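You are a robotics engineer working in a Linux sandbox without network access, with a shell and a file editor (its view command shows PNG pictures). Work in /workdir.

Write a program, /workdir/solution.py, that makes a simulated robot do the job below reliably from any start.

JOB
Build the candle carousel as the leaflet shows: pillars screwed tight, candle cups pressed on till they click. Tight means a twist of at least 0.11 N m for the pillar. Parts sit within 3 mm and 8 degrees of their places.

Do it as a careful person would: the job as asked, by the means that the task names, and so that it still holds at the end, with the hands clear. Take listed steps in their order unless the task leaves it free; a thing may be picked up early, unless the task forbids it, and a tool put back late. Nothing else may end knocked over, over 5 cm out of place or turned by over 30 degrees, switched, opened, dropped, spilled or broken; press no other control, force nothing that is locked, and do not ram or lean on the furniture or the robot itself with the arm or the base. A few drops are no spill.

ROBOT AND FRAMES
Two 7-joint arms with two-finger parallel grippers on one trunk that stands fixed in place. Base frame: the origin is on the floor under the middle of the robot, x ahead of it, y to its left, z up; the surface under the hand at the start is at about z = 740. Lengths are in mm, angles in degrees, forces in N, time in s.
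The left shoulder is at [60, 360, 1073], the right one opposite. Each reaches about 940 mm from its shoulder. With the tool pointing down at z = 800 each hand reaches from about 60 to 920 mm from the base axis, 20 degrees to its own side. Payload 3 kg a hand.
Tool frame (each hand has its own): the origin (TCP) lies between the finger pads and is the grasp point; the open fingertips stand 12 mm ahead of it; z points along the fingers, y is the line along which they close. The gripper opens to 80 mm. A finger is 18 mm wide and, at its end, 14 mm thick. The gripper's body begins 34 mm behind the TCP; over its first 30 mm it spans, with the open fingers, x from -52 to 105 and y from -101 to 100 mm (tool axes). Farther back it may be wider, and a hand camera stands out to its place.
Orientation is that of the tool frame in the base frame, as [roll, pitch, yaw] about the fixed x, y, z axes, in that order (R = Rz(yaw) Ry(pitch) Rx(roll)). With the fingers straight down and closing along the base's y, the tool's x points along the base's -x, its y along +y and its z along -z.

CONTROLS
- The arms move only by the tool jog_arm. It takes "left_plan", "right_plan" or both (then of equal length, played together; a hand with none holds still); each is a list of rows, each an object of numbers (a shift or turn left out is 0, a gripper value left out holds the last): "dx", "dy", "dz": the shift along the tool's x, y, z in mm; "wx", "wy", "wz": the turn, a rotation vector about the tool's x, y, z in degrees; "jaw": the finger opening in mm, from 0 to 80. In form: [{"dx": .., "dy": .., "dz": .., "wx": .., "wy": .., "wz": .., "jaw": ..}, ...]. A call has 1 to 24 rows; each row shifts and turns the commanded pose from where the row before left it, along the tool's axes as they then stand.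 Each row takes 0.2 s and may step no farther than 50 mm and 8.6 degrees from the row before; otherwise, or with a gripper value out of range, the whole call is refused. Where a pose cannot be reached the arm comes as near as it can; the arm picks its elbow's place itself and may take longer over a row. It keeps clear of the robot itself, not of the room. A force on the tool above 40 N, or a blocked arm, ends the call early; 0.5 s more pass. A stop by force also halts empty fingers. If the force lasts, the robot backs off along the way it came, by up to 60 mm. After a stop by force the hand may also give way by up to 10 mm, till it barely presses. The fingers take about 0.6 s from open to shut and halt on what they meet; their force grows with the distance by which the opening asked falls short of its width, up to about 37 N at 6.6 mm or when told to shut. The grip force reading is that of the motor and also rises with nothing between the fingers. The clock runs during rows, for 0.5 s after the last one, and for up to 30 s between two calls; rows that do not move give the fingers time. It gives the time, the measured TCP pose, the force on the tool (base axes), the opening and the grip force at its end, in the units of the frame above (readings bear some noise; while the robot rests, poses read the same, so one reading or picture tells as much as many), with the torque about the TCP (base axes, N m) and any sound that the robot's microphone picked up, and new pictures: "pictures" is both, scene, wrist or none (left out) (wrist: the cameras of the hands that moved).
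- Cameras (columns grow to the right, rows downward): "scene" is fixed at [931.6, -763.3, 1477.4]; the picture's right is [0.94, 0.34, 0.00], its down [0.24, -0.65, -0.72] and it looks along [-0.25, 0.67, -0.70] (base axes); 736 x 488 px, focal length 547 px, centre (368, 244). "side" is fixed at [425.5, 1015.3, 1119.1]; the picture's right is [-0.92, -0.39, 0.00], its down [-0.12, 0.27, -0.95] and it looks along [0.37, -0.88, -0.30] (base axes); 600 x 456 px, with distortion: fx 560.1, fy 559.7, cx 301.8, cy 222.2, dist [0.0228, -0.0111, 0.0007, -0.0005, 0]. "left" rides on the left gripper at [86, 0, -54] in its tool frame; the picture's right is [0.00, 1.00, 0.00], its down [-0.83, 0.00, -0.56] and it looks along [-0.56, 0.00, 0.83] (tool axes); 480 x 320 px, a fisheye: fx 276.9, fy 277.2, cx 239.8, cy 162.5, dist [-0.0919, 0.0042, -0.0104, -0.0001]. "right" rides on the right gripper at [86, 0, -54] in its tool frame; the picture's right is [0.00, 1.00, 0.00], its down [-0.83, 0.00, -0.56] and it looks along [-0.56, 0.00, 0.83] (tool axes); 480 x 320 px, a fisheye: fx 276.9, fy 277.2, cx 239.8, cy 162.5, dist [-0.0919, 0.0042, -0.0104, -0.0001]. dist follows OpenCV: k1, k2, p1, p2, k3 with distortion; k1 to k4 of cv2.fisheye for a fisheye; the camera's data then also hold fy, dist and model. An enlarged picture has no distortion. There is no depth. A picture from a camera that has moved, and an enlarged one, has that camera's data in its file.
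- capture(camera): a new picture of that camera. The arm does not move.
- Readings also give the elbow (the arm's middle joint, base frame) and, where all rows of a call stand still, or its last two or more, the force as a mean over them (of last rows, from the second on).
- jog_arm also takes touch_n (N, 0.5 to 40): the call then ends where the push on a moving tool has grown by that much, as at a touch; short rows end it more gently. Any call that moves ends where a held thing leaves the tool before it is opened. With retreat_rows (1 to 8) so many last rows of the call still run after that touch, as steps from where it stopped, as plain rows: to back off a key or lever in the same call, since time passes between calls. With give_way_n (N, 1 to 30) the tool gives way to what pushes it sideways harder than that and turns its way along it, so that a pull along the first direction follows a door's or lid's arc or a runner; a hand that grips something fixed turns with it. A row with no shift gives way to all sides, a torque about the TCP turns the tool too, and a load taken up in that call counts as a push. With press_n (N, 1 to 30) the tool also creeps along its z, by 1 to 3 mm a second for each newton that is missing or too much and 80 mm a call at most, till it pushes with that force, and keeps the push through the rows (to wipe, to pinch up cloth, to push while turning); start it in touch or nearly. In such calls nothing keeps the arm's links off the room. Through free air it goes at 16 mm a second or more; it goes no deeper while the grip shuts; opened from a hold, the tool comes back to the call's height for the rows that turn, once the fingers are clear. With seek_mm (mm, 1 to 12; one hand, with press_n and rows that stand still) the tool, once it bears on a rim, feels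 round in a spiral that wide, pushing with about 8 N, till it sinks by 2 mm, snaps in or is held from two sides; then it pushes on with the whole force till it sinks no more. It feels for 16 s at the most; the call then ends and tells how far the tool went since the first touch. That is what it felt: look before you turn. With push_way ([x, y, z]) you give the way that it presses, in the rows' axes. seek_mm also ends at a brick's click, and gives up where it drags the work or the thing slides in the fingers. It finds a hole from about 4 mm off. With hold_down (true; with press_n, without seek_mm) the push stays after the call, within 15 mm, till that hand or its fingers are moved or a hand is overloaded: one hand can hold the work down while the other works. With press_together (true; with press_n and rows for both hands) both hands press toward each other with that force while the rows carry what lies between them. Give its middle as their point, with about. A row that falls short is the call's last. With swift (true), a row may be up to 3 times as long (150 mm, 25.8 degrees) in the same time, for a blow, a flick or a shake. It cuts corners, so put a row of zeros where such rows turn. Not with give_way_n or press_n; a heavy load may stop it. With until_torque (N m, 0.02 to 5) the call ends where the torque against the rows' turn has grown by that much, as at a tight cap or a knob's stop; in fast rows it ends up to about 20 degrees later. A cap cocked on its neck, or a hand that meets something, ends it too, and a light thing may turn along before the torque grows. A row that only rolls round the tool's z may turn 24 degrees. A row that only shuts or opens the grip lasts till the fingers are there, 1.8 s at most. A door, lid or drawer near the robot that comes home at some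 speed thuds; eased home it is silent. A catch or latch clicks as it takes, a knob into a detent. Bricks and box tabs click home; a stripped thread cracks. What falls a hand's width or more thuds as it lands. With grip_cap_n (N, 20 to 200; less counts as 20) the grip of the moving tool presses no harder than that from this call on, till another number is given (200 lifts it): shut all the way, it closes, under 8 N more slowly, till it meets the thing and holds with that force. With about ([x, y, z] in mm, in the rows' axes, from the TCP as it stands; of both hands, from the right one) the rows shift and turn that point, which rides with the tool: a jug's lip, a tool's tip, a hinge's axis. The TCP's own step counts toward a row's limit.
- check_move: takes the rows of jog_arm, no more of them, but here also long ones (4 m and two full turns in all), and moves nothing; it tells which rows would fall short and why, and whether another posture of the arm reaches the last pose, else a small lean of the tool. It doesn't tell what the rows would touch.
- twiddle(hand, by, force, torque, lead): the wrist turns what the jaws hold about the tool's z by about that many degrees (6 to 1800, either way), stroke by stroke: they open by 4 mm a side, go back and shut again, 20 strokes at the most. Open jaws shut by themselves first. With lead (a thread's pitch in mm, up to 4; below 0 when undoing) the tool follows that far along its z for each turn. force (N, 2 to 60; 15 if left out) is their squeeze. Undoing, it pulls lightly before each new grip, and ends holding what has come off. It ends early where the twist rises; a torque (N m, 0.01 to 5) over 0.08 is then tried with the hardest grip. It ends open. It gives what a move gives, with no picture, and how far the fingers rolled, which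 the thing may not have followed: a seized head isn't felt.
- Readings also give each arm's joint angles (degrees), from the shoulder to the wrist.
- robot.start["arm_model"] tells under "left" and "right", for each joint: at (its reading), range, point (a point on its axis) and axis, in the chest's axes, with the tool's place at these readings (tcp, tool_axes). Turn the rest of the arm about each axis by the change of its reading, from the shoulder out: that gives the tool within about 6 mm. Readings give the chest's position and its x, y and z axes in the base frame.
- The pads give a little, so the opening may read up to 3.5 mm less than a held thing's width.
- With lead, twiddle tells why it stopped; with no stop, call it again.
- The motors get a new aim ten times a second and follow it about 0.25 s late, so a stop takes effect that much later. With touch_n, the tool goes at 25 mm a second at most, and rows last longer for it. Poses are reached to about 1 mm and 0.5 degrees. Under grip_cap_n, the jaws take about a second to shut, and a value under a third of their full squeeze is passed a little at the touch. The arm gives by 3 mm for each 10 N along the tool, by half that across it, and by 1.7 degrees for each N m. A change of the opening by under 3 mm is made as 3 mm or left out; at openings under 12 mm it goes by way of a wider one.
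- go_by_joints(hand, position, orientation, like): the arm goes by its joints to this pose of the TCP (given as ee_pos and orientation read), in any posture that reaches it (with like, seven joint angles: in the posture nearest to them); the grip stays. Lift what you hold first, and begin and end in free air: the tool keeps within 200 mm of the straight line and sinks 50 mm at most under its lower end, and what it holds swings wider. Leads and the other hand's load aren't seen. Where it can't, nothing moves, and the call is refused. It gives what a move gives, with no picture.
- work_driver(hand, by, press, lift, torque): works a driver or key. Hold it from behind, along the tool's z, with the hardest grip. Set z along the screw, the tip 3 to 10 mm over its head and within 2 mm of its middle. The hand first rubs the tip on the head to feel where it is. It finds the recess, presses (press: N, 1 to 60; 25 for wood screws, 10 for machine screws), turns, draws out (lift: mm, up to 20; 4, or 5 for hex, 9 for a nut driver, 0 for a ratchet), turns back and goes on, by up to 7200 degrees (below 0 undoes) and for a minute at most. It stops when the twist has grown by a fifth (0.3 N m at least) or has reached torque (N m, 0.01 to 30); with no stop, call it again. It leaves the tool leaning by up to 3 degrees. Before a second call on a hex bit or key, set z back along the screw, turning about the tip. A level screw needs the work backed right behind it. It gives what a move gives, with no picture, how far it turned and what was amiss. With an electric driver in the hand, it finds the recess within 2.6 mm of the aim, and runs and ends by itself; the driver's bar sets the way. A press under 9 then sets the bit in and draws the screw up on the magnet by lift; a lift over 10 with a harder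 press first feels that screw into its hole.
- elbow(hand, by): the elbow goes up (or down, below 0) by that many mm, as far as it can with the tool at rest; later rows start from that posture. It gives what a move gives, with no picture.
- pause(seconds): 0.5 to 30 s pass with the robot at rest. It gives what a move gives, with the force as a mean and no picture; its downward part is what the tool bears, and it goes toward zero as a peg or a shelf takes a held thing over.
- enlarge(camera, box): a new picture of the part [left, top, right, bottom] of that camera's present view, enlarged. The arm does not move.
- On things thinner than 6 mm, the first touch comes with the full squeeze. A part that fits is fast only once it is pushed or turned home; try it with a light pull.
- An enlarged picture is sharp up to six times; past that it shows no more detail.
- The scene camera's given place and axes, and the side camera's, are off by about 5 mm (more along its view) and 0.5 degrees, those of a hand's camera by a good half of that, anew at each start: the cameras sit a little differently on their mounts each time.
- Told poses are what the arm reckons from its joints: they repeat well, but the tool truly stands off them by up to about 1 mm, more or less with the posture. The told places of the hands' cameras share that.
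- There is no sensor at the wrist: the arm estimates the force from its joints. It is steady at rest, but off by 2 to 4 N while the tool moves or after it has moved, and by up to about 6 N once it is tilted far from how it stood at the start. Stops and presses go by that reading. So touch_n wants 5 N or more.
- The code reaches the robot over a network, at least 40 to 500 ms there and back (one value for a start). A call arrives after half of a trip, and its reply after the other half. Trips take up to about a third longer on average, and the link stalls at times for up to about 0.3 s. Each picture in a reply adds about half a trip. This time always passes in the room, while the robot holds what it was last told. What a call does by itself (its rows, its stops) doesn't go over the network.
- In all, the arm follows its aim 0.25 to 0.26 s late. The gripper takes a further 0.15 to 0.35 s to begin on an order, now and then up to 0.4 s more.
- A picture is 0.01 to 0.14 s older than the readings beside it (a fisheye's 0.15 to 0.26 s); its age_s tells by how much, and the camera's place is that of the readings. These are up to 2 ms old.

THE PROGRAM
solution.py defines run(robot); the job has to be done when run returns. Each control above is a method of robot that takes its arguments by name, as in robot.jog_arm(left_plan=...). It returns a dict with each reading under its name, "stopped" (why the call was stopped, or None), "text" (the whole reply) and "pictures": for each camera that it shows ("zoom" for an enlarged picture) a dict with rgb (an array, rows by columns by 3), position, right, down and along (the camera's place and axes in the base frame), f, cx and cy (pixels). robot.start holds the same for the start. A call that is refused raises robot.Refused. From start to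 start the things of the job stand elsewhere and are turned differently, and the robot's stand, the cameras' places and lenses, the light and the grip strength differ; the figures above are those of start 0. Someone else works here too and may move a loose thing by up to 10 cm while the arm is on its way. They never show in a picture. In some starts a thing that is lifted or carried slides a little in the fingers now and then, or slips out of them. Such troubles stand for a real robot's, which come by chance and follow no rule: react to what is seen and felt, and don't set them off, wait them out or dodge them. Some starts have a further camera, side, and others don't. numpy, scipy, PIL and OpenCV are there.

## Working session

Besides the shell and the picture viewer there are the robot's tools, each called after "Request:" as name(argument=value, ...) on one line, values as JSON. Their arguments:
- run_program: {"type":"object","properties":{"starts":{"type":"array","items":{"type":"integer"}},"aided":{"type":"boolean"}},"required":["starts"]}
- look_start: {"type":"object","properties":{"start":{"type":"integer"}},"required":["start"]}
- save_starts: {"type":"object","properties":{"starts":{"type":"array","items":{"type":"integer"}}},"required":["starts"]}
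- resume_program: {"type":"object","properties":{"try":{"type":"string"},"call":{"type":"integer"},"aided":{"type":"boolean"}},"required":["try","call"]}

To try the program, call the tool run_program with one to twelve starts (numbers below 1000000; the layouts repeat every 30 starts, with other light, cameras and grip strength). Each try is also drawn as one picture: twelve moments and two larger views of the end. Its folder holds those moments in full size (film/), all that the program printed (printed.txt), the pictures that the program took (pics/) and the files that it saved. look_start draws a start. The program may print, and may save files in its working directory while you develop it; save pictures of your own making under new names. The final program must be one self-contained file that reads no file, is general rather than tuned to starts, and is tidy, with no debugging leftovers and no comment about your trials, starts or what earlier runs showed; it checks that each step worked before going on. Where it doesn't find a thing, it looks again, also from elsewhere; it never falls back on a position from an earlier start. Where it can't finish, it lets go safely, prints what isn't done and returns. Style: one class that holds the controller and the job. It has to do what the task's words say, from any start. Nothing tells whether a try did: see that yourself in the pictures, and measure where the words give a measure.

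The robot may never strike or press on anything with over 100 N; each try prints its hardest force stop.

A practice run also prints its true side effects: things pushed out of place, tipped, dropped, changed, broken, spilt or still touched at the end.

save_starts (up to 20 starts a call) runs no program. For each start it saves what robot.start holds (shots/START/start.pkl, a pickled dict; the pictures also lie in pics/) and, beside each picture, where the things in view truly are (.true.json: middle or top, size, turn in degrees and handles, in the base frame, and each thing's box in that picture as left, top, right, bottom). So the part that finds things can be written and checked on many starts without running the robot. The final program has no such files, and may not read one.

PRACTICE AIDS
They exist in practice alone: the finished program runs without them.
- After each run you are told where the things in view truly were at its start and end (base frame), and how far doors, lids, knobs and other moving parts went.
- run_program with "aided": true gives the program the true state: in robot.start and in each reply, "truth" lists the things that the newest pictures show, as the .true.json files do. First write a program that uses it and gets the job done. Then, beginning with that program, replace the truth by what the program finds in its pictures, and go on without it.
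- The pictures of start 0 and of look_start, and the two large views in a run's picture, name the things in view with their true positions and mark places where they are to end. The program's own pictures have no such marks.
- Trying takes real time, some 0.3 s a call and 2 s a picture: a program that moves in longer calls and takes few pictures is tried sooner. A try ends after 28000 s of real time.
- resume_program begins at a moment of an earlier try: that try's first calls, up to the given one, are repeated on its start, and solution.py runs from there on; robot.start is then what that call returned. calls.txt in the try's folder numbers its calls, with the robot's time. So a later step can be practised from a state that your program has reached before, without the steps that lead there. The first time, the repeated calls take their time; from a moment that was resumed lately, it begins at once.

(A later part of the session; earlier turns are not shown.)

Request:
run_program(starts=[211,212,213,214,218,219,220,222,223,224,226,227])

```text
start 211: the program ran to its end; ended at 1397 s after 540 calls; force stops 0; side effects: none; picture: runs/029_start211/film.png
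truly, at the start (base frame, mm): carousel base middle [790.0, 4.0, 761.0], turned -95.0 degrees; carousel platter middle [689.0, 190.0, 825.0], turned -90.0 degrees; dog figure middle [623.0, -60.0, 763.0], turned 1.0 degrees; doghouse figure middle [670.0, -357.0, 762.0], turned 108.0 degrees; fir tree figure middle [779.0, -467.0, 766.0], turned 161.0 degrees; crossbeam middle [615.0, 252.0, 746.0], turned -90.0 degrees; fan wheel middle [821.0, 369.0, 765.0], turned -9.0 degrees; red candle middle [829.0, -163.0, 786.0], turned -93.0 degrees; red candle middle [827.0, -205.0, 786.0], turned -93.0 degrees; red candle middle [825.0, -247.0, 786.0], turned -93.0 degrees; red candle middle [823.0, -289.0, 786.0], turned -93.0 degrees; pillar middle [820.0, -337.0, 819.0], turned -3.0 degrees; pillar middle [818.0, -387.0, 819.0], turned -3.0 degrees; candle cup middle [628.0, 44.0, 754.0], turned -145.0 degrees; candle cup middle [922.0, -233.0, 754.0], turned 150.0 degrees; candle cup middle [641.0, -455.0, 754.0], turned -16.0 degrees
truly, at the end (base frame, mm): carousel base middle [671.0, -75.0, 761.0], turned 175.0 degrees; carousel platter middle [671.0, -74.0, 849.0], turned -124.0 degrees; dog figure middle [671.0, -108.0, 793.0], turned -3.0 degrees; doghouse figure middle [701.0, -59.0, 792.0], turned 177.0 degrees; fir tree figure middle [643.0, -56.0, 796.0], turned 53.0 degrees; crossbeam middle [671.0, -75.0, 891.0], turned -5.0 degrees; fan wheel middle [671.0, -75.0, 943.0], turned -47.0 degrees; red candle middle [614.0, -7.0, 810.0], turned 102.0 degrees; red candle middle [727.0, -142.0, 810.0], turned -35.0 degrees; red candle middle [738.0, -18.0, 810.0], turned -78.0 degrees; red candle middle [604.0, -132.0, 810.0], turned -93.0 degrees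; pillar middle [740.0, -81.0, 832.0], turned 2.0 degrees; pillar middle [601.0, -69.0, 832.0], turned 25.0 degrees; candle cup middle [738.0, -18.0, 774.0], turned 167.0 degrees; candle cup middle [604.0, -131.0, 774.0], turned -158.0 degrees; candle cup middle [727.0, -142.0, 774.0], turned 10.0 degrees
The carousel is built.

start 212: the program ran to its end; ended at 1585 s after 650 calls; force stops 0; side effects: none; picture: runs/029_start212/film.png
truly, at the start (base frame, mm): carousel base middle [760.0, 82.0, 761.0], turned 179.0 degrees; carousel platter middle [628.0, 297.0, 825.0], turned -57.0 degrees; dog figure middle [820.0, -154.0, 763.0], turned -148.0 degrees; doghouse figure middle [633.0, -151.0, 762.0], turned 141.0 degrees; fir tree figure middle [606.0, -273.0, 766.0], turned -24.0 degrees; crossbeam middle [658.0, 494.0, 746.0], turned -53.0 degrees; fan wheel middle [845.0, 345.0, 765.0], turned -169.0 degrees; red candle middle [758.0, -84.0, 786.0], turned -92.0 degrees; red candle middle [756.0, -126.0, 786.0], turned -92.0 degrees; red candle middle [754.0, -168.0, 786.0], turned -92.0 degrees; red candle middle [753.0, -210.0, 786.0], turned -92.0 degrees; pillar middle [751.0, -258.0, 819.0], turned -2.0 degrees; pillar middle [749.0, -308.0, 819.0], turned -2.0 degrees; candle cup middle [671.0, -207.0, 754.0], turned 168.0 degrees; candle cup middle [649.0, -398.0, 754.0], turned 14.0 degrees; candle cup middle [672.0, -309.0, 754.0], turned -112.0 degrees
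truly, at the end (base frame, mm): carousel base middle [656.0, 34.0, 761.0], turned -167.0 degrees; carousel platter middle [656.0, 33.0, 849.0], turned -107.0 degrees; dog figure middle [666.0, 1.0, 793.0], turned 12.0 degrees; doghouse figure middle [681.0, 57.0, 792.0], turned -165.0 degrees; fir tree figure middle [624.0, 43.0, 796.0], turned -117.0 degrees; crossbeam middle [656.0, 33.0, 891.0], turned 13.0 degrees; fan wheel middle [657.0, 33.0, 943.0], turned 162.0 degrees; red candle middle [609.0, -41.0, 810.0], turned -93.0 degrees; red candle middle [702.0, 108.0, 810.0], turned -107.0 degrees; red candle middle [582.0, 81.0, 810.0], turned 163.0 degrees; red candle middle [730.0, -13.0, 810.0], turned -18.0 degrees; pillar middle [724.0, 49.0, 832.0], turned 12.0 degrees; pillar middle [588.0, 18.0, 832.0], turned 46.0 degrees; candle cup middle [703.0, 108.0, 774.0], turned 107.0 degrees; candle cup middle [730.0, -13.0, 774.0], turned 55.0 degrees; candle cup middle [582.0, 80.0, 774.0], turned 42.0 degrees
Looking again, because the house sits badly in the fingers.
Looking again, because the cup is no longer where it was.
The carousel is built.

start 213: the program ran to its end; ended at 1284 s after 531 calls; force stops 0; side effects: none; picture: runs/029_start213/film.png
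truly, at the start (base frame, mm): carousel base middle [737.0, 87.0, 761.0], turned -88.0 degrees; carousel platter middle [652.0, 346.0, 825.0], turned 18.0 degrees; dog figure middle [668.0, -257.0, 763.0], turned -21.0 degrees; doghouse figure middle [912.0, -233.0, 762.0], turned -167.0 degrees; fir tree figure middle [678.0, -186.0, 766.0], turned 17.0 degrees; crossbeam middle [651.0, 572.0, 746.0], turned 96.0 degrees; fan wheel middle [849.0, 314.0, 765.0], turned -82.0 degrees; red candle middle [795.0, -111.0, 786.0], turned -89.0 degrees; red candle middle [796.0, -153.0, 786.0], turned -89.0 degrees; red candle middle [796.0, -195.0, 786.0], turned -89.0 degrees; red candle middle [797.0, -237.0, 786.0], turned -89.0 degrees; pillar middle [798.0, -285.0, 819.0], turned 1.0 degrees; pillar middle [799.0, -335.0, 819.0], turned 1.0 degrees; candle cup middle [594.0, -77.0, 754.0], turned 11.0 degrees; candle cup middle [585.0, 185.0, 754.0], turned -167.0 degrees; candle cup middle [676.0, -97.0, 754.0], turned -66.0 degrees
truly, at the end (base frame, mm): carousel base middle [675.0, 33.0, 761.0], turned -167.0 degrees; carousel platter middle [675.0, 34.0, 849.0], turned 13.0 degrees; dog figure middle [685.0, 1.0, 793.0], turned 13.0 degrees; doghouse figure middle [700.0, 57.0, 792.0], turned -168.0 degrees; fir tree figure middle [642.0, 44.0, 796.0], turned 16.0 degrees; crossbeam middle [675.0, 33.0, 891.0], turned -167.0 degrees; fan wheel middle [676.0, 34.0, 943.0], turned -107.0 degrees; red candle middle [629.0, -41.0, 810.0], turned -77.0 degrees; red candle middle [601.0, 81.0, 810.0], turned 164.0 degrees; red candle middle [723.0, 108.0, 810.0], turned -137.0 degrees; red candle middle [750.0, -14.0, 810.0], turned -17.0 degrees; pillar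 middle [744.0, 49.0, 832.0], turned -11.0 degrees; pillar middle [607.0, 18.0, 832.0], turned 33.0 degrees; candle cup middle [749.0, -14.0, 774.0], turned 78.0 degrees; candle cup middle [722.0, 107.0, 774.0], turned -138.0 degrees; candle cup middle [601.0, 81.0, 774.0], turned 166.0 degrees
The carousel is built.

start 214: the program ran to its end; ended at 1523 s after 656 calls; force stops 0; side effects: none; picture: runs/029_start214/film.png
truly, at the start (base frame, mm): carousel base middle [731.0, -112.0, 761.0], turned -99.0 degrees; carousel platter middle [739.0, 101.0, 825.0], turned -104.0 degrees; dog figure middle [587.0, -285.0, 763.0], turned -75.0 degrees; doghouse figure middle [669.0, -287.0, 762.0], turned 150.0 degrees; fir tree figure middle [674.0, -544.0, 766.0], turned 154.0 degrees; crossbeam middle [648.0, 268.0, 746.0], turned 113.0 degrees; fan wheel middle [799.0, 290.0, 765.0], turned -85.0 degrees; red candle middle [777.0, -327.0, 786.0], turned -89.0 degrees; red candle middle [778.0, -369.0, 786.0], turned -89.0 degrees; red candle middle [779.0, -411.0, 786.0], turned -89.0 degrees; red candle middle [780.0, -453.0, 786.0], turned -89.0 degrees; pillar middle [781.0, -501.0, 819.0], turned 1.0 degrees; pillar middle [782.0, -551.0, 819.0], turned 1.0 degrees; candle cup middle [891.0, -410.0, 754.0], turned 25.0 degrees; candle cup middle [603.0, -596.0, 754.0], turned 127.0 degrees; candle cup middle [700.0, -376.0, 754.0], turned 156.0 degrees
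truly, at the end (base frame, mm): carousel base middle [650.0, -66.0, 761.0], turned -171.0 degrees; carousel platter middle [650.0, -66.0, 849.0], turned 67.0 degrees; dog figure middle [644.0, -33.0, 793.0], turned -172.0 degrees; doghouse figure middle [623.0, -87.0, 792.0], turned -172.0 degrees; fir tree figure middle [681.0, -79.0, 796.0], turned -110.0 degrees; crossbeam middle [650.0, -66.0, 891.0], turned 9.0 degrees; fan wheel middle [650.0, -66.0, 943.0], turned -114.0 degrees; red candle middle [701.0, 6.0, 810.0], turned -80.0 degrees; red candle middle [579.0, -14.0, 810.0], turned 160.0 degrees; red candle middle [599.0, -137.0, 810.0], turned -81.0 degrees; red candle middle [721.0, -117.0, 810.0], turned 6.0 degrees; pillar middle [719.0, -54.0, 832.0], turned 15.0 degrees; pillar middle [581.0, -77.0, 832.0], turned 40.0 degrees; candle cup middle [599.0, -137.0, 774.0], turned 110.0 degrees; candle cup middle [721.0, -117.0, 774.0], turned -178.0 degrees; candle cup middle [701.0, 6.0, 774.0], turned -143.0 degrees
Looking again, because the cup sits badly in the fingers.
Looking again, because the cup sits badly in the fingers.
Looking again, because the cup sits badly in the fingers.
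The carousel is built.

start 218: the program ran to its end; ended at 1358 s after 569 calls; force stops 0; side effects: none; picture: runs/029_start218/film.png
truly, at the start (base frame, mm): carousel base middle [774.0, 17.0, 761.0], turned -97.0 degrees; carousel platter middle [852.0, 212.0, 825.0], turned -2.0 degrees; dog figure middle [891.0, -254.0, 763.0], turned 67.0 degrees; doghouse figure middle [619.0, -128.0, 762.0], turned -47.0 degrees; fir tree figure middle [612.0, -316.0, 766.0], turned -167.0 degrees; crossbeam middle [626.0, 481.0, 746.0], turned -107.0 degrees; fan wheel middle [789.0, 382.0, 765.0], turned 0.0 degrees; red candle middle [802.0, -160.0, 786.0], turned -92.0 degrees; red candle middle [800.0, -201.0, 786.0], turned -92.0 degrees; red candle middle [799.0, -243.0, 786.0], turned -92.0 degrees; red candle middle [797.0, -285.0, 786.0], turned -92.0 degrees; pillar middle [796.0, -333.0, 819.0], turned -2.0 degrees; pillar middle [794.0, -383.0, 819.0], turned -2.0 degrees; candle cup middle [643.0, -183.0, 754.0], turned 75.0 degrees; candle cup middle [799.0, -467.0, 754.0], turned 139.0 degrees; candle cup middle [699.0, -165.0, 754.0], turned 45.0 degrees
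truly, at the end (base frame, mm): carousel base middle [657.0, 4.0, 761.0], turned -169.0 degrees; carousel platter middle [656.0, 4.0, 849.0], turned 9.0 degrees; dog figure middle [664.0, -29.0, 793.0], turned 9.0 degrees; doghouse figure middle [682.0, 26.0, 792.0], turned 11.0 degrees; fir tree figure middle [625.0, 16.0, 796.0], turned -143.0 degrees; crossbeam middle [656.0, 4.0, 891.0], turned 11.0 degrees; fan wheel middle [656.0, 4.0, 943.0], turned -35.0 degrees; red candle middle [706.0, 76.0, 810.0], turned 117.0 degrees; red candle middle [584.0, 54.0, 810.0], turned 162.0 degrees; red candle middle [607.0, -69.0, 810.0], turned -79.0 degrees; red candle middle [729.0, -46.0, 810.0], turned -18.0 degrees; pillar middle [725.0, 17.0, 832.0], turned 22.0 degrees; pillar middle [588.0, -9.0, 832.0], turned 41.0 degrees; candle cup middle [706.0, 76.0, 774.0], turned -22.0 degrees; candle cup middle [729.0, -46.0, 774.0], turned -120.0 degrees; candle cup middle [584.0, 53.0, 774.0], turned 41.0 degrees
The carousel is built.

start 219: the program ran to its end; ended at 1594 s after 616 calls; force stops 0; side effects: none; picture: runs/029_start219/film.png
truly, at the start (base frame, mm): carousel base middle [708.0, -8.0, 761.0], turned -91.0 degrees; carousel platter middle [767.0, 181.0, 825.0], turned -2.0 degrees; dog figure middle [563.0, 129.0, 763.0], turned 152.0 degrees; doghouse figure middle [634.0, -290.0, 762.0], turned -11.0 degrees; fir tree figure middle [883.0, -288.0, 766.0], turned 71.0 degrees; crossbeam middle [627.0, 372.0, 746.0], turned 108.0 degrees; fan wheel middle [898.0, 426.0, 765.0], turned 129.0 degrees; red candle middle [794.0, -185.0, 786.0], turned -91.0 degrees; red candle middle [793.0, -227.0, 786.0], turned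 -91.0 degrees; red candle middle [792.0, -269.0, 786.0], turned -91.0 degrees; red candle middle [791.0, -311.0, 786.0], turned -91.0 degrees; pillar middle [790.0, -359.0, 819.0], turned -1.0 degrees; pillar middle [789.0, -409.0, 819.0], turned -1.0 degrees; candle cup middle [567.0, -219.0, 754.0], turned 155.0 degrees; candle cup middle [623.0, -166.0, 754.0], turned -174.0 degrees; candle cup middle [615.0, -390.0, 754.0], turned 111.0 degrees
truly, at the end (base frame, mm): carousel base middle [663.0, -34.0, 761.0], turned -170.0 degrees; carousel platter middle [663.0, -35.0, 849.0], turned -166.0 degrees; dog figure middle [653.0, -3.0, 793.0], turned -165.0 degrees; doghouse figure middle [639.0, -59.0, 792.0], turned -166.0 degrees; fir tree figure middle [696.0, -43.0, 796.0], turned 85.0 degrees; crossbeam middle [662.0, -34.0, 891.0], turned -170.0 degrees; fan wheel middle [663.0, -34.0, 943.0], turned 59.0 degrees; red candle middle [591.0, 16.0, 810.0], turned 161.0 degrees; red candle middle [614.0, -106.0, 810.0], turned -76.0 degrees; red candle middle [713.0, 38.0, 810.0], turned -80.0 degrees; red candle middle [736.0, -84.0, 810.0], turned -5.0 degrees; pillar middle [732.0, -21.0, 832.0], turned 17.0 degrees; pillar middle [594.0, -47.0, 832.0], turned 28.0 degrees; candle cup middle [713.0, 38.0, 774.0], turned 89.0 degrees; candle cup middle [735.0, -84.0, 774.0], turned -51.0 degrees; candle cup middle [614.0, -106.0, 774.0], turned 77.0 degrees
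Looking again, because the right hand was stopped on its way: stopped in row 9 (right hand): the held thing left the tool; the commanded pose is now the measured one.
The carousel is built.

start 220: the program ran to its end; ended at 1191 s after 537 calls; force stops 0; side effects: none; picture: runs/029_start220/film.png
truly, at the start (base frame, mm): carousel base middle [756.0, -41.0, 761.0], turned -91.0 degrees; carousel platter middle [824.0, 160.0, 825.0], turned -179.0 degrees; dog figure middle [651.0, -311.0, 763.0], turned -12.0 degrees; doghouse figure middle [671.0, 101.0, 762.0], turned 7.0 degrees; fir tree figure middle [581.0, -204.0, 766.0], turned 155.0 degrees; crossbeam middle [597.0, 333.0, 746.0], turned -91.0 degrees; fan wheel middle [750.0, 419.0, 765.0], turned 62.0 degrees; red candle middle [875.0, -262.0, 786.0], turned -99.0 degrees; red candle middle [869.0, -304.0, 786.0], turned -99.0 degrees; red candle middle [863.0, -346.0, 786.0], turned -99.0 degrees; red candle middle [856.0, -387.0, 786.0], turned -99.0 degrees; pillar middle [849.0, -434.0, 819.0], turned -9.0 degrees; pillar middle [842.0, -484.0, 819.0], turned -9.0 degrees; candle cup middle [726.0, -407.0, 754.0], turned -128.0 degrees; candle cup middle [760.0, -198.0, 754.0], turned 143.0 degrees; candle cup middle [618.0, -454.0, 754.0], turned -18.0 degrees
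truly, at the end (base frame, mm): carousel base middle [660.0, -39.0, 761.0], turned -171.0 degrees; carousel platter middle [659.0, -38.0, 849.0], turned -110.0 degrees; dog figure middle [668.0, -71.0, 793.0], turned 10.0 degrees; doghouse figure middle [685.0, -17.0, 792.0], turned 12.0 degrees; fir tree figure middle [627.0, -27.0, 796.0], turned 136.0 degrees; crossbeam middle [660.0, -39.0, 891.0], turned 10.0 degrees; fan wheel middle [659.0, -39.0, 943.0], turned 24.0 degrees; red candle middle [711.0, 33.0, 810.0], turned -96.0 degrees; red candle middle [731.0, -90.0, 810.0], turned 84.0 degrees; red candle middle [588.0, 13.0, 810.0], turned -66.0 degrees; red candle middle [609.0, -110.0, 810.0], turned -66.0 degrees; pillar middle [729.0, -27.0, 832.0], turned 102.0 degrees; pillar middle [591.0, -50.0, 832.0], turned 44.0 degrees; candle cup middle [588.0, 13.0, 774.0], turned 121.0 degrees; candle cup middle [711.0, 33.0, 774.0], turned 155.0 degrees; candle cup middle [731.0, -90.0, 774.0], turned 6.0 degrees
The carousel is built.

start 222: the program ran to its end; ended at 1201 s after 538 calls; force stops 0; side effects: none; picture: runs/029_start222/film.png
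truly, at the start (base frame, mm): carousel base middle [775.0, -87.0, 761.0], turned 91.0 degrees; carousel platter middle [607.0, 99.0, 825.0], turned -85.0 degrees; dog figure middle [620.0, -216.0, 763.0], turned -108.0 degrees; doghouse figure middle [679.0, -365.0, 762.0], turned -89.0 degrees; fir tree figure middle [612.0, -459.0, 766.0], turned -154.0 degrees; crossbeam middle [647.0, 306.0, 746.0], turned -64.0 degrees; fan wheel middle [852.0, 295.0, 765.0], turned 53.0 degrees; red candle middle [754.0, -246.0, 786.0], turned -94.0 degrees; red candle middle [751.0, -287.0, 786.0], turned -94.0 degrees; red candle middle [748.0, -329.0, 786.0], turned -94.0 degrees; red candle middle [745.0, -371.0, 786.0], turned -94.0 degrees; pillar middle [741.0, -419.0, 819.0], turned -4.0 degrees; pillar middle [737.0, -469.0, 819.0], turned -4.0 degrees; candle cup middle [779.0, -598.0, 754.0], turned -31.0 degrees; candle cup middle [853.0, -525.0, 754.0], turned -109.0 degrees; candle cup middle [829.0, -329.0, 754.0], turned 111.0 degrees
truly, at the end (base frame, mm): carousel base middle [686.0, -102.0, 761.0], turned 2.0 degrees; carousel platter middle [685.0, -102.0, 849.0], turned -119.0 degrees; dog figure middle [689.0, -136.0, 793.0], turned 1.0 degrees; doghouse figure middle [714.0, -84.0, 792.0], turned 0.0 degrees; fir tree figure middle [656.0, -86.0, 796.0], turned 116.0 degrees; crossbeam middle [687.0, -103.0, 891.0], turned -178.0 degrees; fan wheel middle [686.0, -102.0, 943.0], turned 17.0 degrees; red candle middle [745.0, -38.0, 810.0], turned -73.0 degrees; red candle middle [621.0, -43.0, 810.0], turned 156.0 degrees; red candle middle [626.0, -167.0, 810.0], turned -87.0 degrees; red candle middle [750.0, -162.0, 810.0], turned -13.0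 degrees; pillar middle [756.0, -100.0, 832.0], turned 8.0 degrees; pillar middle [616.0, -105.0, 832.0], turned 17.0 degrees; candle cup middle [626.0, -167.0, 774.0], turned 9.0 degrees; candle cup middle [621.0, -43.0, 774.0], turned -133.0 degrees; candle cup middle [745.0, -38.0, 774.0], turned 11.0 degrees
The carousel is built.

start 223: the program ran to its end; ended at 1307 s after 565 calls; force stops 0; side effects: none; picture: runs/029_start223/film.png
truly, at the start (base frame, mm): carousel base middle [780.0, -9.0, 761.0], turned 166.0 degrees; carousel platter middle [677.0, 217.0, 825.0], turned -87.0 degrees; dog figure middle [578.0, -103.0, 763.0], turned -97.0 degrees; doghouse figure middle [597.0, -268.0, 762.0], turned 106.0 degrees; fir tree figure middle [914.0, -361.0, 766.0], turned -84.0 degrees; crossbeam middle [729.0, 476.0, 746.0], turned -68.0 degrees; fan wheel middle [916.0, 382.0, 765.0], turned -144.0 degrees; red candle middle [752.0, -190.0, 786.0], turned -99.0 degrees; red candle middle [746.0, -231.0, 786.0], turned -99.0 degrees; red candle middle [740.0, -273.0, 786.0], turned -99.0 degrees; red candle middle [733.0, -314.0, 786.0], turned -99.0 degrees; pillar middle [726.0, -362.0, 819.0], turned -9.0 degrees; pillar middle [719.0, -411.0, 819.0], turned -9.0 degrees; candle cup middle [653.0, -306.0, 754.0], turned 172.0 degrees; candle cup middle [631.0, -471.0, 754.0], turned 82.0 degrees; candle cup middle [647.0, -238.0, 754.0], turned -82.0 degrees
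truly, at the end (base frame, mm): carousel base middle [673.0, 8.0, 761.0], turned -177.0 degrees; carousel platter middle [673.0, 8.0, 849.0], turned 67.0 degrees; dog figure middle [667.0, 42.0, 793.0], turned -173.0 degrees; doghouse figure middle [646.0, -13.0, 792.0], turned 7.0 degrees; fir tree figure middle [704.0, -5.0, 796.0], turned 86.0 degrees; crossbeam middle [673.0, 9.0, 891.0], turned 3.0 degrees; fan wheel middle [673.0, 8.0, 943.0], turned 157.0 degrees; red candle middle [731.0, 73.0, 810.0], turned -87.0 degrees; red candle middle [608.0, 67.0, 810.0], turned 154.0 degrees; red candle middle [614.0, -57.0, 810.0], turned -87.0 degrees; red candle middle [738.0, -51.0, 810.0], turned -27.0 degrees; pillar middle [743.0, 12.0, 832.0], turned 10.0 degrees; pillar middle [603.0, 5.0, 832.0], turned 33.0 degrees; candle cup middle [608.0, 67.0, 774.0], turned 71.0 degrees; candle cup middle [614.0, -57.0, 774.0], turned 46.0 degrees; candle cup middle [732.0, 73.0, 774.0], turned -167.0 degrees
Looking again, because the platter is no longer where it was.
The carousel is built.

start 224: the program ran to its end; ended at 1224 s after 542 calls; force stops 0; side effects: none; picture: runs/029_start224/film.png
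truly, at the start (base frame, mm): carousel base middle [737.0, 98.0, 761.0], turned 82.0 degrees; carousel platter middle [605.0, 334.0, 825.0], turned -5.0 degrees; dog figure middle [682.0, -217.0, 763.0], turned -19.0 degrees; doghouse figure middle [579.0, -84.0, 762.0], turned -20.0 degrees; fir tree figure middle [621.0, -130.0, 766.0], turned 118.0 degrees; crossbeam middle [651.0, 582.0, 746.0], turned -96.0 degrees; fan wheel middle [811.0, 429.0, 765.0], turned 70.0 degrees; red candle middle [760.0, -104.0, 786.0], turned -94.0 degrees; red candle middle [757.0, -146.0, 786.0], turned -94.0 degrees; red candle middle [754.0, -188.0, 786.0], turned -94.0 degrees; red candle middle [751.0, -230.0, 786.0], turned -94.0 degrees; pillar middle [747.0, -278.0, 819.0], turned -4.0 degrees; pillar middle [743.0, -327.0, 819.0], turned -4.0 degrees; candle cup middle [556.0, -10.0, 754.0], turned -37.0 degrees; candle cup middle [824.0, -91.0, 754.0], turned 94.0 degrees; candle cup middle [871.0, -164.0, 754.0], turned -64.0 degrees
truly, at the end (base frame, mm): carousel base middle [692.0, 27.0, 761.0], turned -14.0 degrees; carousel platter middle [692.0, 28.0, 849.0], turned -16.0 degrees; dog figure middle [685.0, -6.0, 793.0], turned -17.0 degrees; doghouse figure middle [725.0, 36.0, 792.0], turned -16.0 degrees; fir tree figure middle [668.0, 52.0, 796.0], turned -34.0 degrees; crossbeam middle [691.0, 28.0, 891.0], turned -14.0 degrees; fan wheel middle [692.0, 27.0, 943.0], turned 28.0 degrees; red candle middle [617.0, -19.0, 810.0], turned -119.0 degrees; red candle middle [646.0, 102.0, 810.0], turned -134.0 degrees; red candle middle [737.0, -48.0, 810.0], turned -44.0 degrees; red candle middle [766.0, 73.0, 810.0], turned -74.0 degrees; pillar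 middle [760.0, 11.0, 832.0], turned -21.0 degrees; pillar middle [624.0, 44.0, 832.0], turned 31.0 degrees; candle cup middle [767.0, 73.0, 774.0], turned 162.0 degrees; candle cup middle [617.0, -18.0, 774.0], turned 106.0 degrees; candle cup middle [646.0, 102.0, 774.0], turned -107.0 degrees
The carousel is built.

start 226: the program ran to its end; ended at 1321 s after 575 calls; force stops 0; side effects: none; picture: runs/029_start226/film.png
truly, at the start (base frame, mm): carousel base middle [772.0, 0.0, 761.0], turned -97.0 degrees; carousel platter middle [670.0, 204.0, 825.0], turned 0.0 degrees; dog figure middle [677.0, -345.0, 763.0], turned -93.0 degrees; doghouse figure middle [636.0, -155.0, 762.0], turned -103.0 degrees; fir tree figure middle [857.0, -486.0, 766.0], turned -5.0 degrees; crossbeam middle [696.0, 375.0, 746.0], turned 78.0 degrees; fan wheel middle [862.0, 344.0, 765.0], turned -56.0 degrees; red candle middle [812.0, -176.0, 786.0], turned -109.0 degrees; red candle middle [798.0, -216.0, 786.0], turned -109.0 degrees; red candle middle [784.0, -255.0, 786.0], turned -109.0 degrees; red candle middle [771.0, -295.0, 786.0], turned -109.0 degrees; pillar middle [755.0, -340.0, 819.0], turned -19.0 degrees; pillar middle [738.0, -387.0, 819.0], turned -19.0 degrees; candle cup middle [584.0, -116.0, 754.0], turned -78.0 degrees; candle cup middle [600.0, -219.0, 754.0], turned -12.0 degrees; candle cup middle [699.0, -512.0, 754.0], turned -24.0 degrees
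truly, at the end (base frame, mm): carousel base middle [665.0, -20.0, 761.0], turned 177.0 degrees; carousel platter middle [665.0, -20.0, 849.0], turned -3.0 degrees; dog figure middle [666.0, -54.0, 793.0], turned -2.0 degrees; doghouse figure middle [695.0, -4.0, 792.0], turned -2.0 degrees; fir tree figure middle [637.0, -2.0, 796.0], turned -80.0 degrees; crossbeam middle [664.0, -21.0, 891.0], turned 178.0 degrees; fan wheel middle [665.0, -21.0, 943.0], turned -93.0 degrees; red candle middle [725.0, -85.0, 810.0], turned -48.0 degrees; red candle middle [600.0, -80.0, 810.0], turned -107.0 degrees; red candle middle [729.0, 39.0, 810.0], turned -93.0 degrees; red candle middle [605.0, 45.0, 810.0], turned 132.0 degrees; pillar middle [735.0, -23.0, 832.0], turned 6.0 degrees; pillar middle [595.0, -17.0, 832.0], turned -3.0 degrees; candle cup middle [606.0, 45.0, 774.0], turned -8.0 degrees; candle cup middle [730.0, 39.0, 774.0], turned -67.0 degrees; candle cup middle [600.0, -79.0, 774.0], turned -31.0 degrees
Looking again, because the right hand was stopped on its way: stopped in row 4 (right hand): the held thing left the tool; the commanded pose is now the measured one.
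The carousel is built.

start 227: the program ran to its end; ended at 1304 s after 557 calls; force stops 0; side effects: none; picture: runs/029_start227/film.png
truly, at the start (base frame, mm): carousel base middle [761.0, 9.0, 761.0], turned -81.0 degrees; carousel platter middle [660.0, 205.0, 825.0], turned 92.0 degrees; dog figure middle [629.0, -219.0, 763.0], turned 34.0 degrees; doghouse figure middle [688.0, -257.0, 762.0], turned 5.0 degrees; fir tree figure middle [679.0, -495.0, 766.0], turned 31.0 degrees; crossbeam middle [638.0, 364.0, 746.0], turned -63.0 degrees; fan wheel middle [866.0, 400.0, 765.0], turned 73.0 degrees; red candle middle [789.0, -178.0, 786.0], turned -90.0 degrees; red candle middle [789.0, -220.0, 786.0], turned -90.0 degrees; red candle middle [789.0, -262.0, 786.0], turned -90.0 degrees; red candle middle [789.0, -304.0, 786.0], turned -90.0 degrees; pillar middle [789.0, -352.0, 819.0], turned 0.0 degrees; pillar middle [789.0, -402.0, 819.0], turned 0.0 degrees; candle cup middle [571.0, 86.0, 754.0], turned 96.0 degrees; candle cup middle [627.0, -413.0, 754.0], turned -155.0 degrees; candle cup middle [852.0, -293.0, 754.0], turned -86.0 degrees
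truly, at the end (base frame, mm): carousel base middle [661.0, -17.0, 761.0], turned -164.0 degrees; carousel platter middle [660.0, -17.0, 849.0], turned 136.0 degrees; dog figure middle [672.0, -48.0, 793.0], turned 18.0 degrees; doghouse figure middle [684.0, 8.0, 792.0], turned -164.0 degrees; fir tree figure middle [628.0, -8.0, 796.0], turned -43.0 degrees; crossbeam middle [661.0, -16.0, 891.0], turned -164.0 degrees; fan wheel middle [660.0, -16.0, 943.0], turned 3.0 degrees; red candle middle [737.0, -59.0, 810.0], turned -13.0 degrees; red candle middle [583.0, 25.0, 810.0], turned 167.0 degrees; red candle middle [619.0, -94.0, 810.0], turned -74.0 degrees; red candle middle [702.0, 60.0, 810.0], turned 167.0 degrees; pillar middle [728.0, 3.0, 832.0], turned 22.0 degrees; pillar middle [593.0, -37.0, 832.0], turned 27.0 degrees; candle cup middle [703.0, 60.0, 774.0], turned 57.0 degrees; candle cup middle [738.0, -59.0, 774.0], turned -133.0 degrees; candle cup middle [619.0, -94.0, 774.0], turned -158.0 degrees
The carousel is built.
```

```bash
cd /workdir; ls; cmp solution.py final_v1.py && echo same; ls runs | tail -20; ls runs/029_start211
```

```text
__pycache__
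b1.py
b1s.py
b2.py
b3.py
b4.py
b5.py
cal.pkl
dev.py
e1.py
f0.txt
f1.txt
fake.py
final.sh
final_v1.py
lay.py
lg.py
m_drop.py
m_e1.py
m_full.py
m_part.py
m_survey.py
m_until.py
mk.py
mont.py
ov.py
p.sh
pics
prof.out
rect.py
runs
shots
sm.sh
solution.py
src
src_bak1
src_bak2
src_bak3
src_bak4
start0
sub.py
t1.py
t10.py
t11.py
t12.py
t13.py
t14.py
t15.py
t16.py
t17.py
t18.py
t19.py
t2.py
t20.py
t21.py
t22.py
t23.py
t24.py
t25.py
t26.py
t3.py
t4.py
t4p.py
t5.py
t6.py
t7.py
t8.py
t9.py
v1.py
v10.py
v11.py
v2.py
v3.py
v4.py
v5.py
v6.py
v7.py
v8.py
v9.py
xlib.py
same
027_start195
027_start199
027_start200
027_start201
027_start204
027_start208
027_start209
028_start187
029_start211
029_start212
029_start213
029_start214
029_start218
029_start219
029_start220
029_start222
029_start223
029_start224
029_start226
029_start227
calls.txt
film
film.png
pics
printed.txt
solution.py
```

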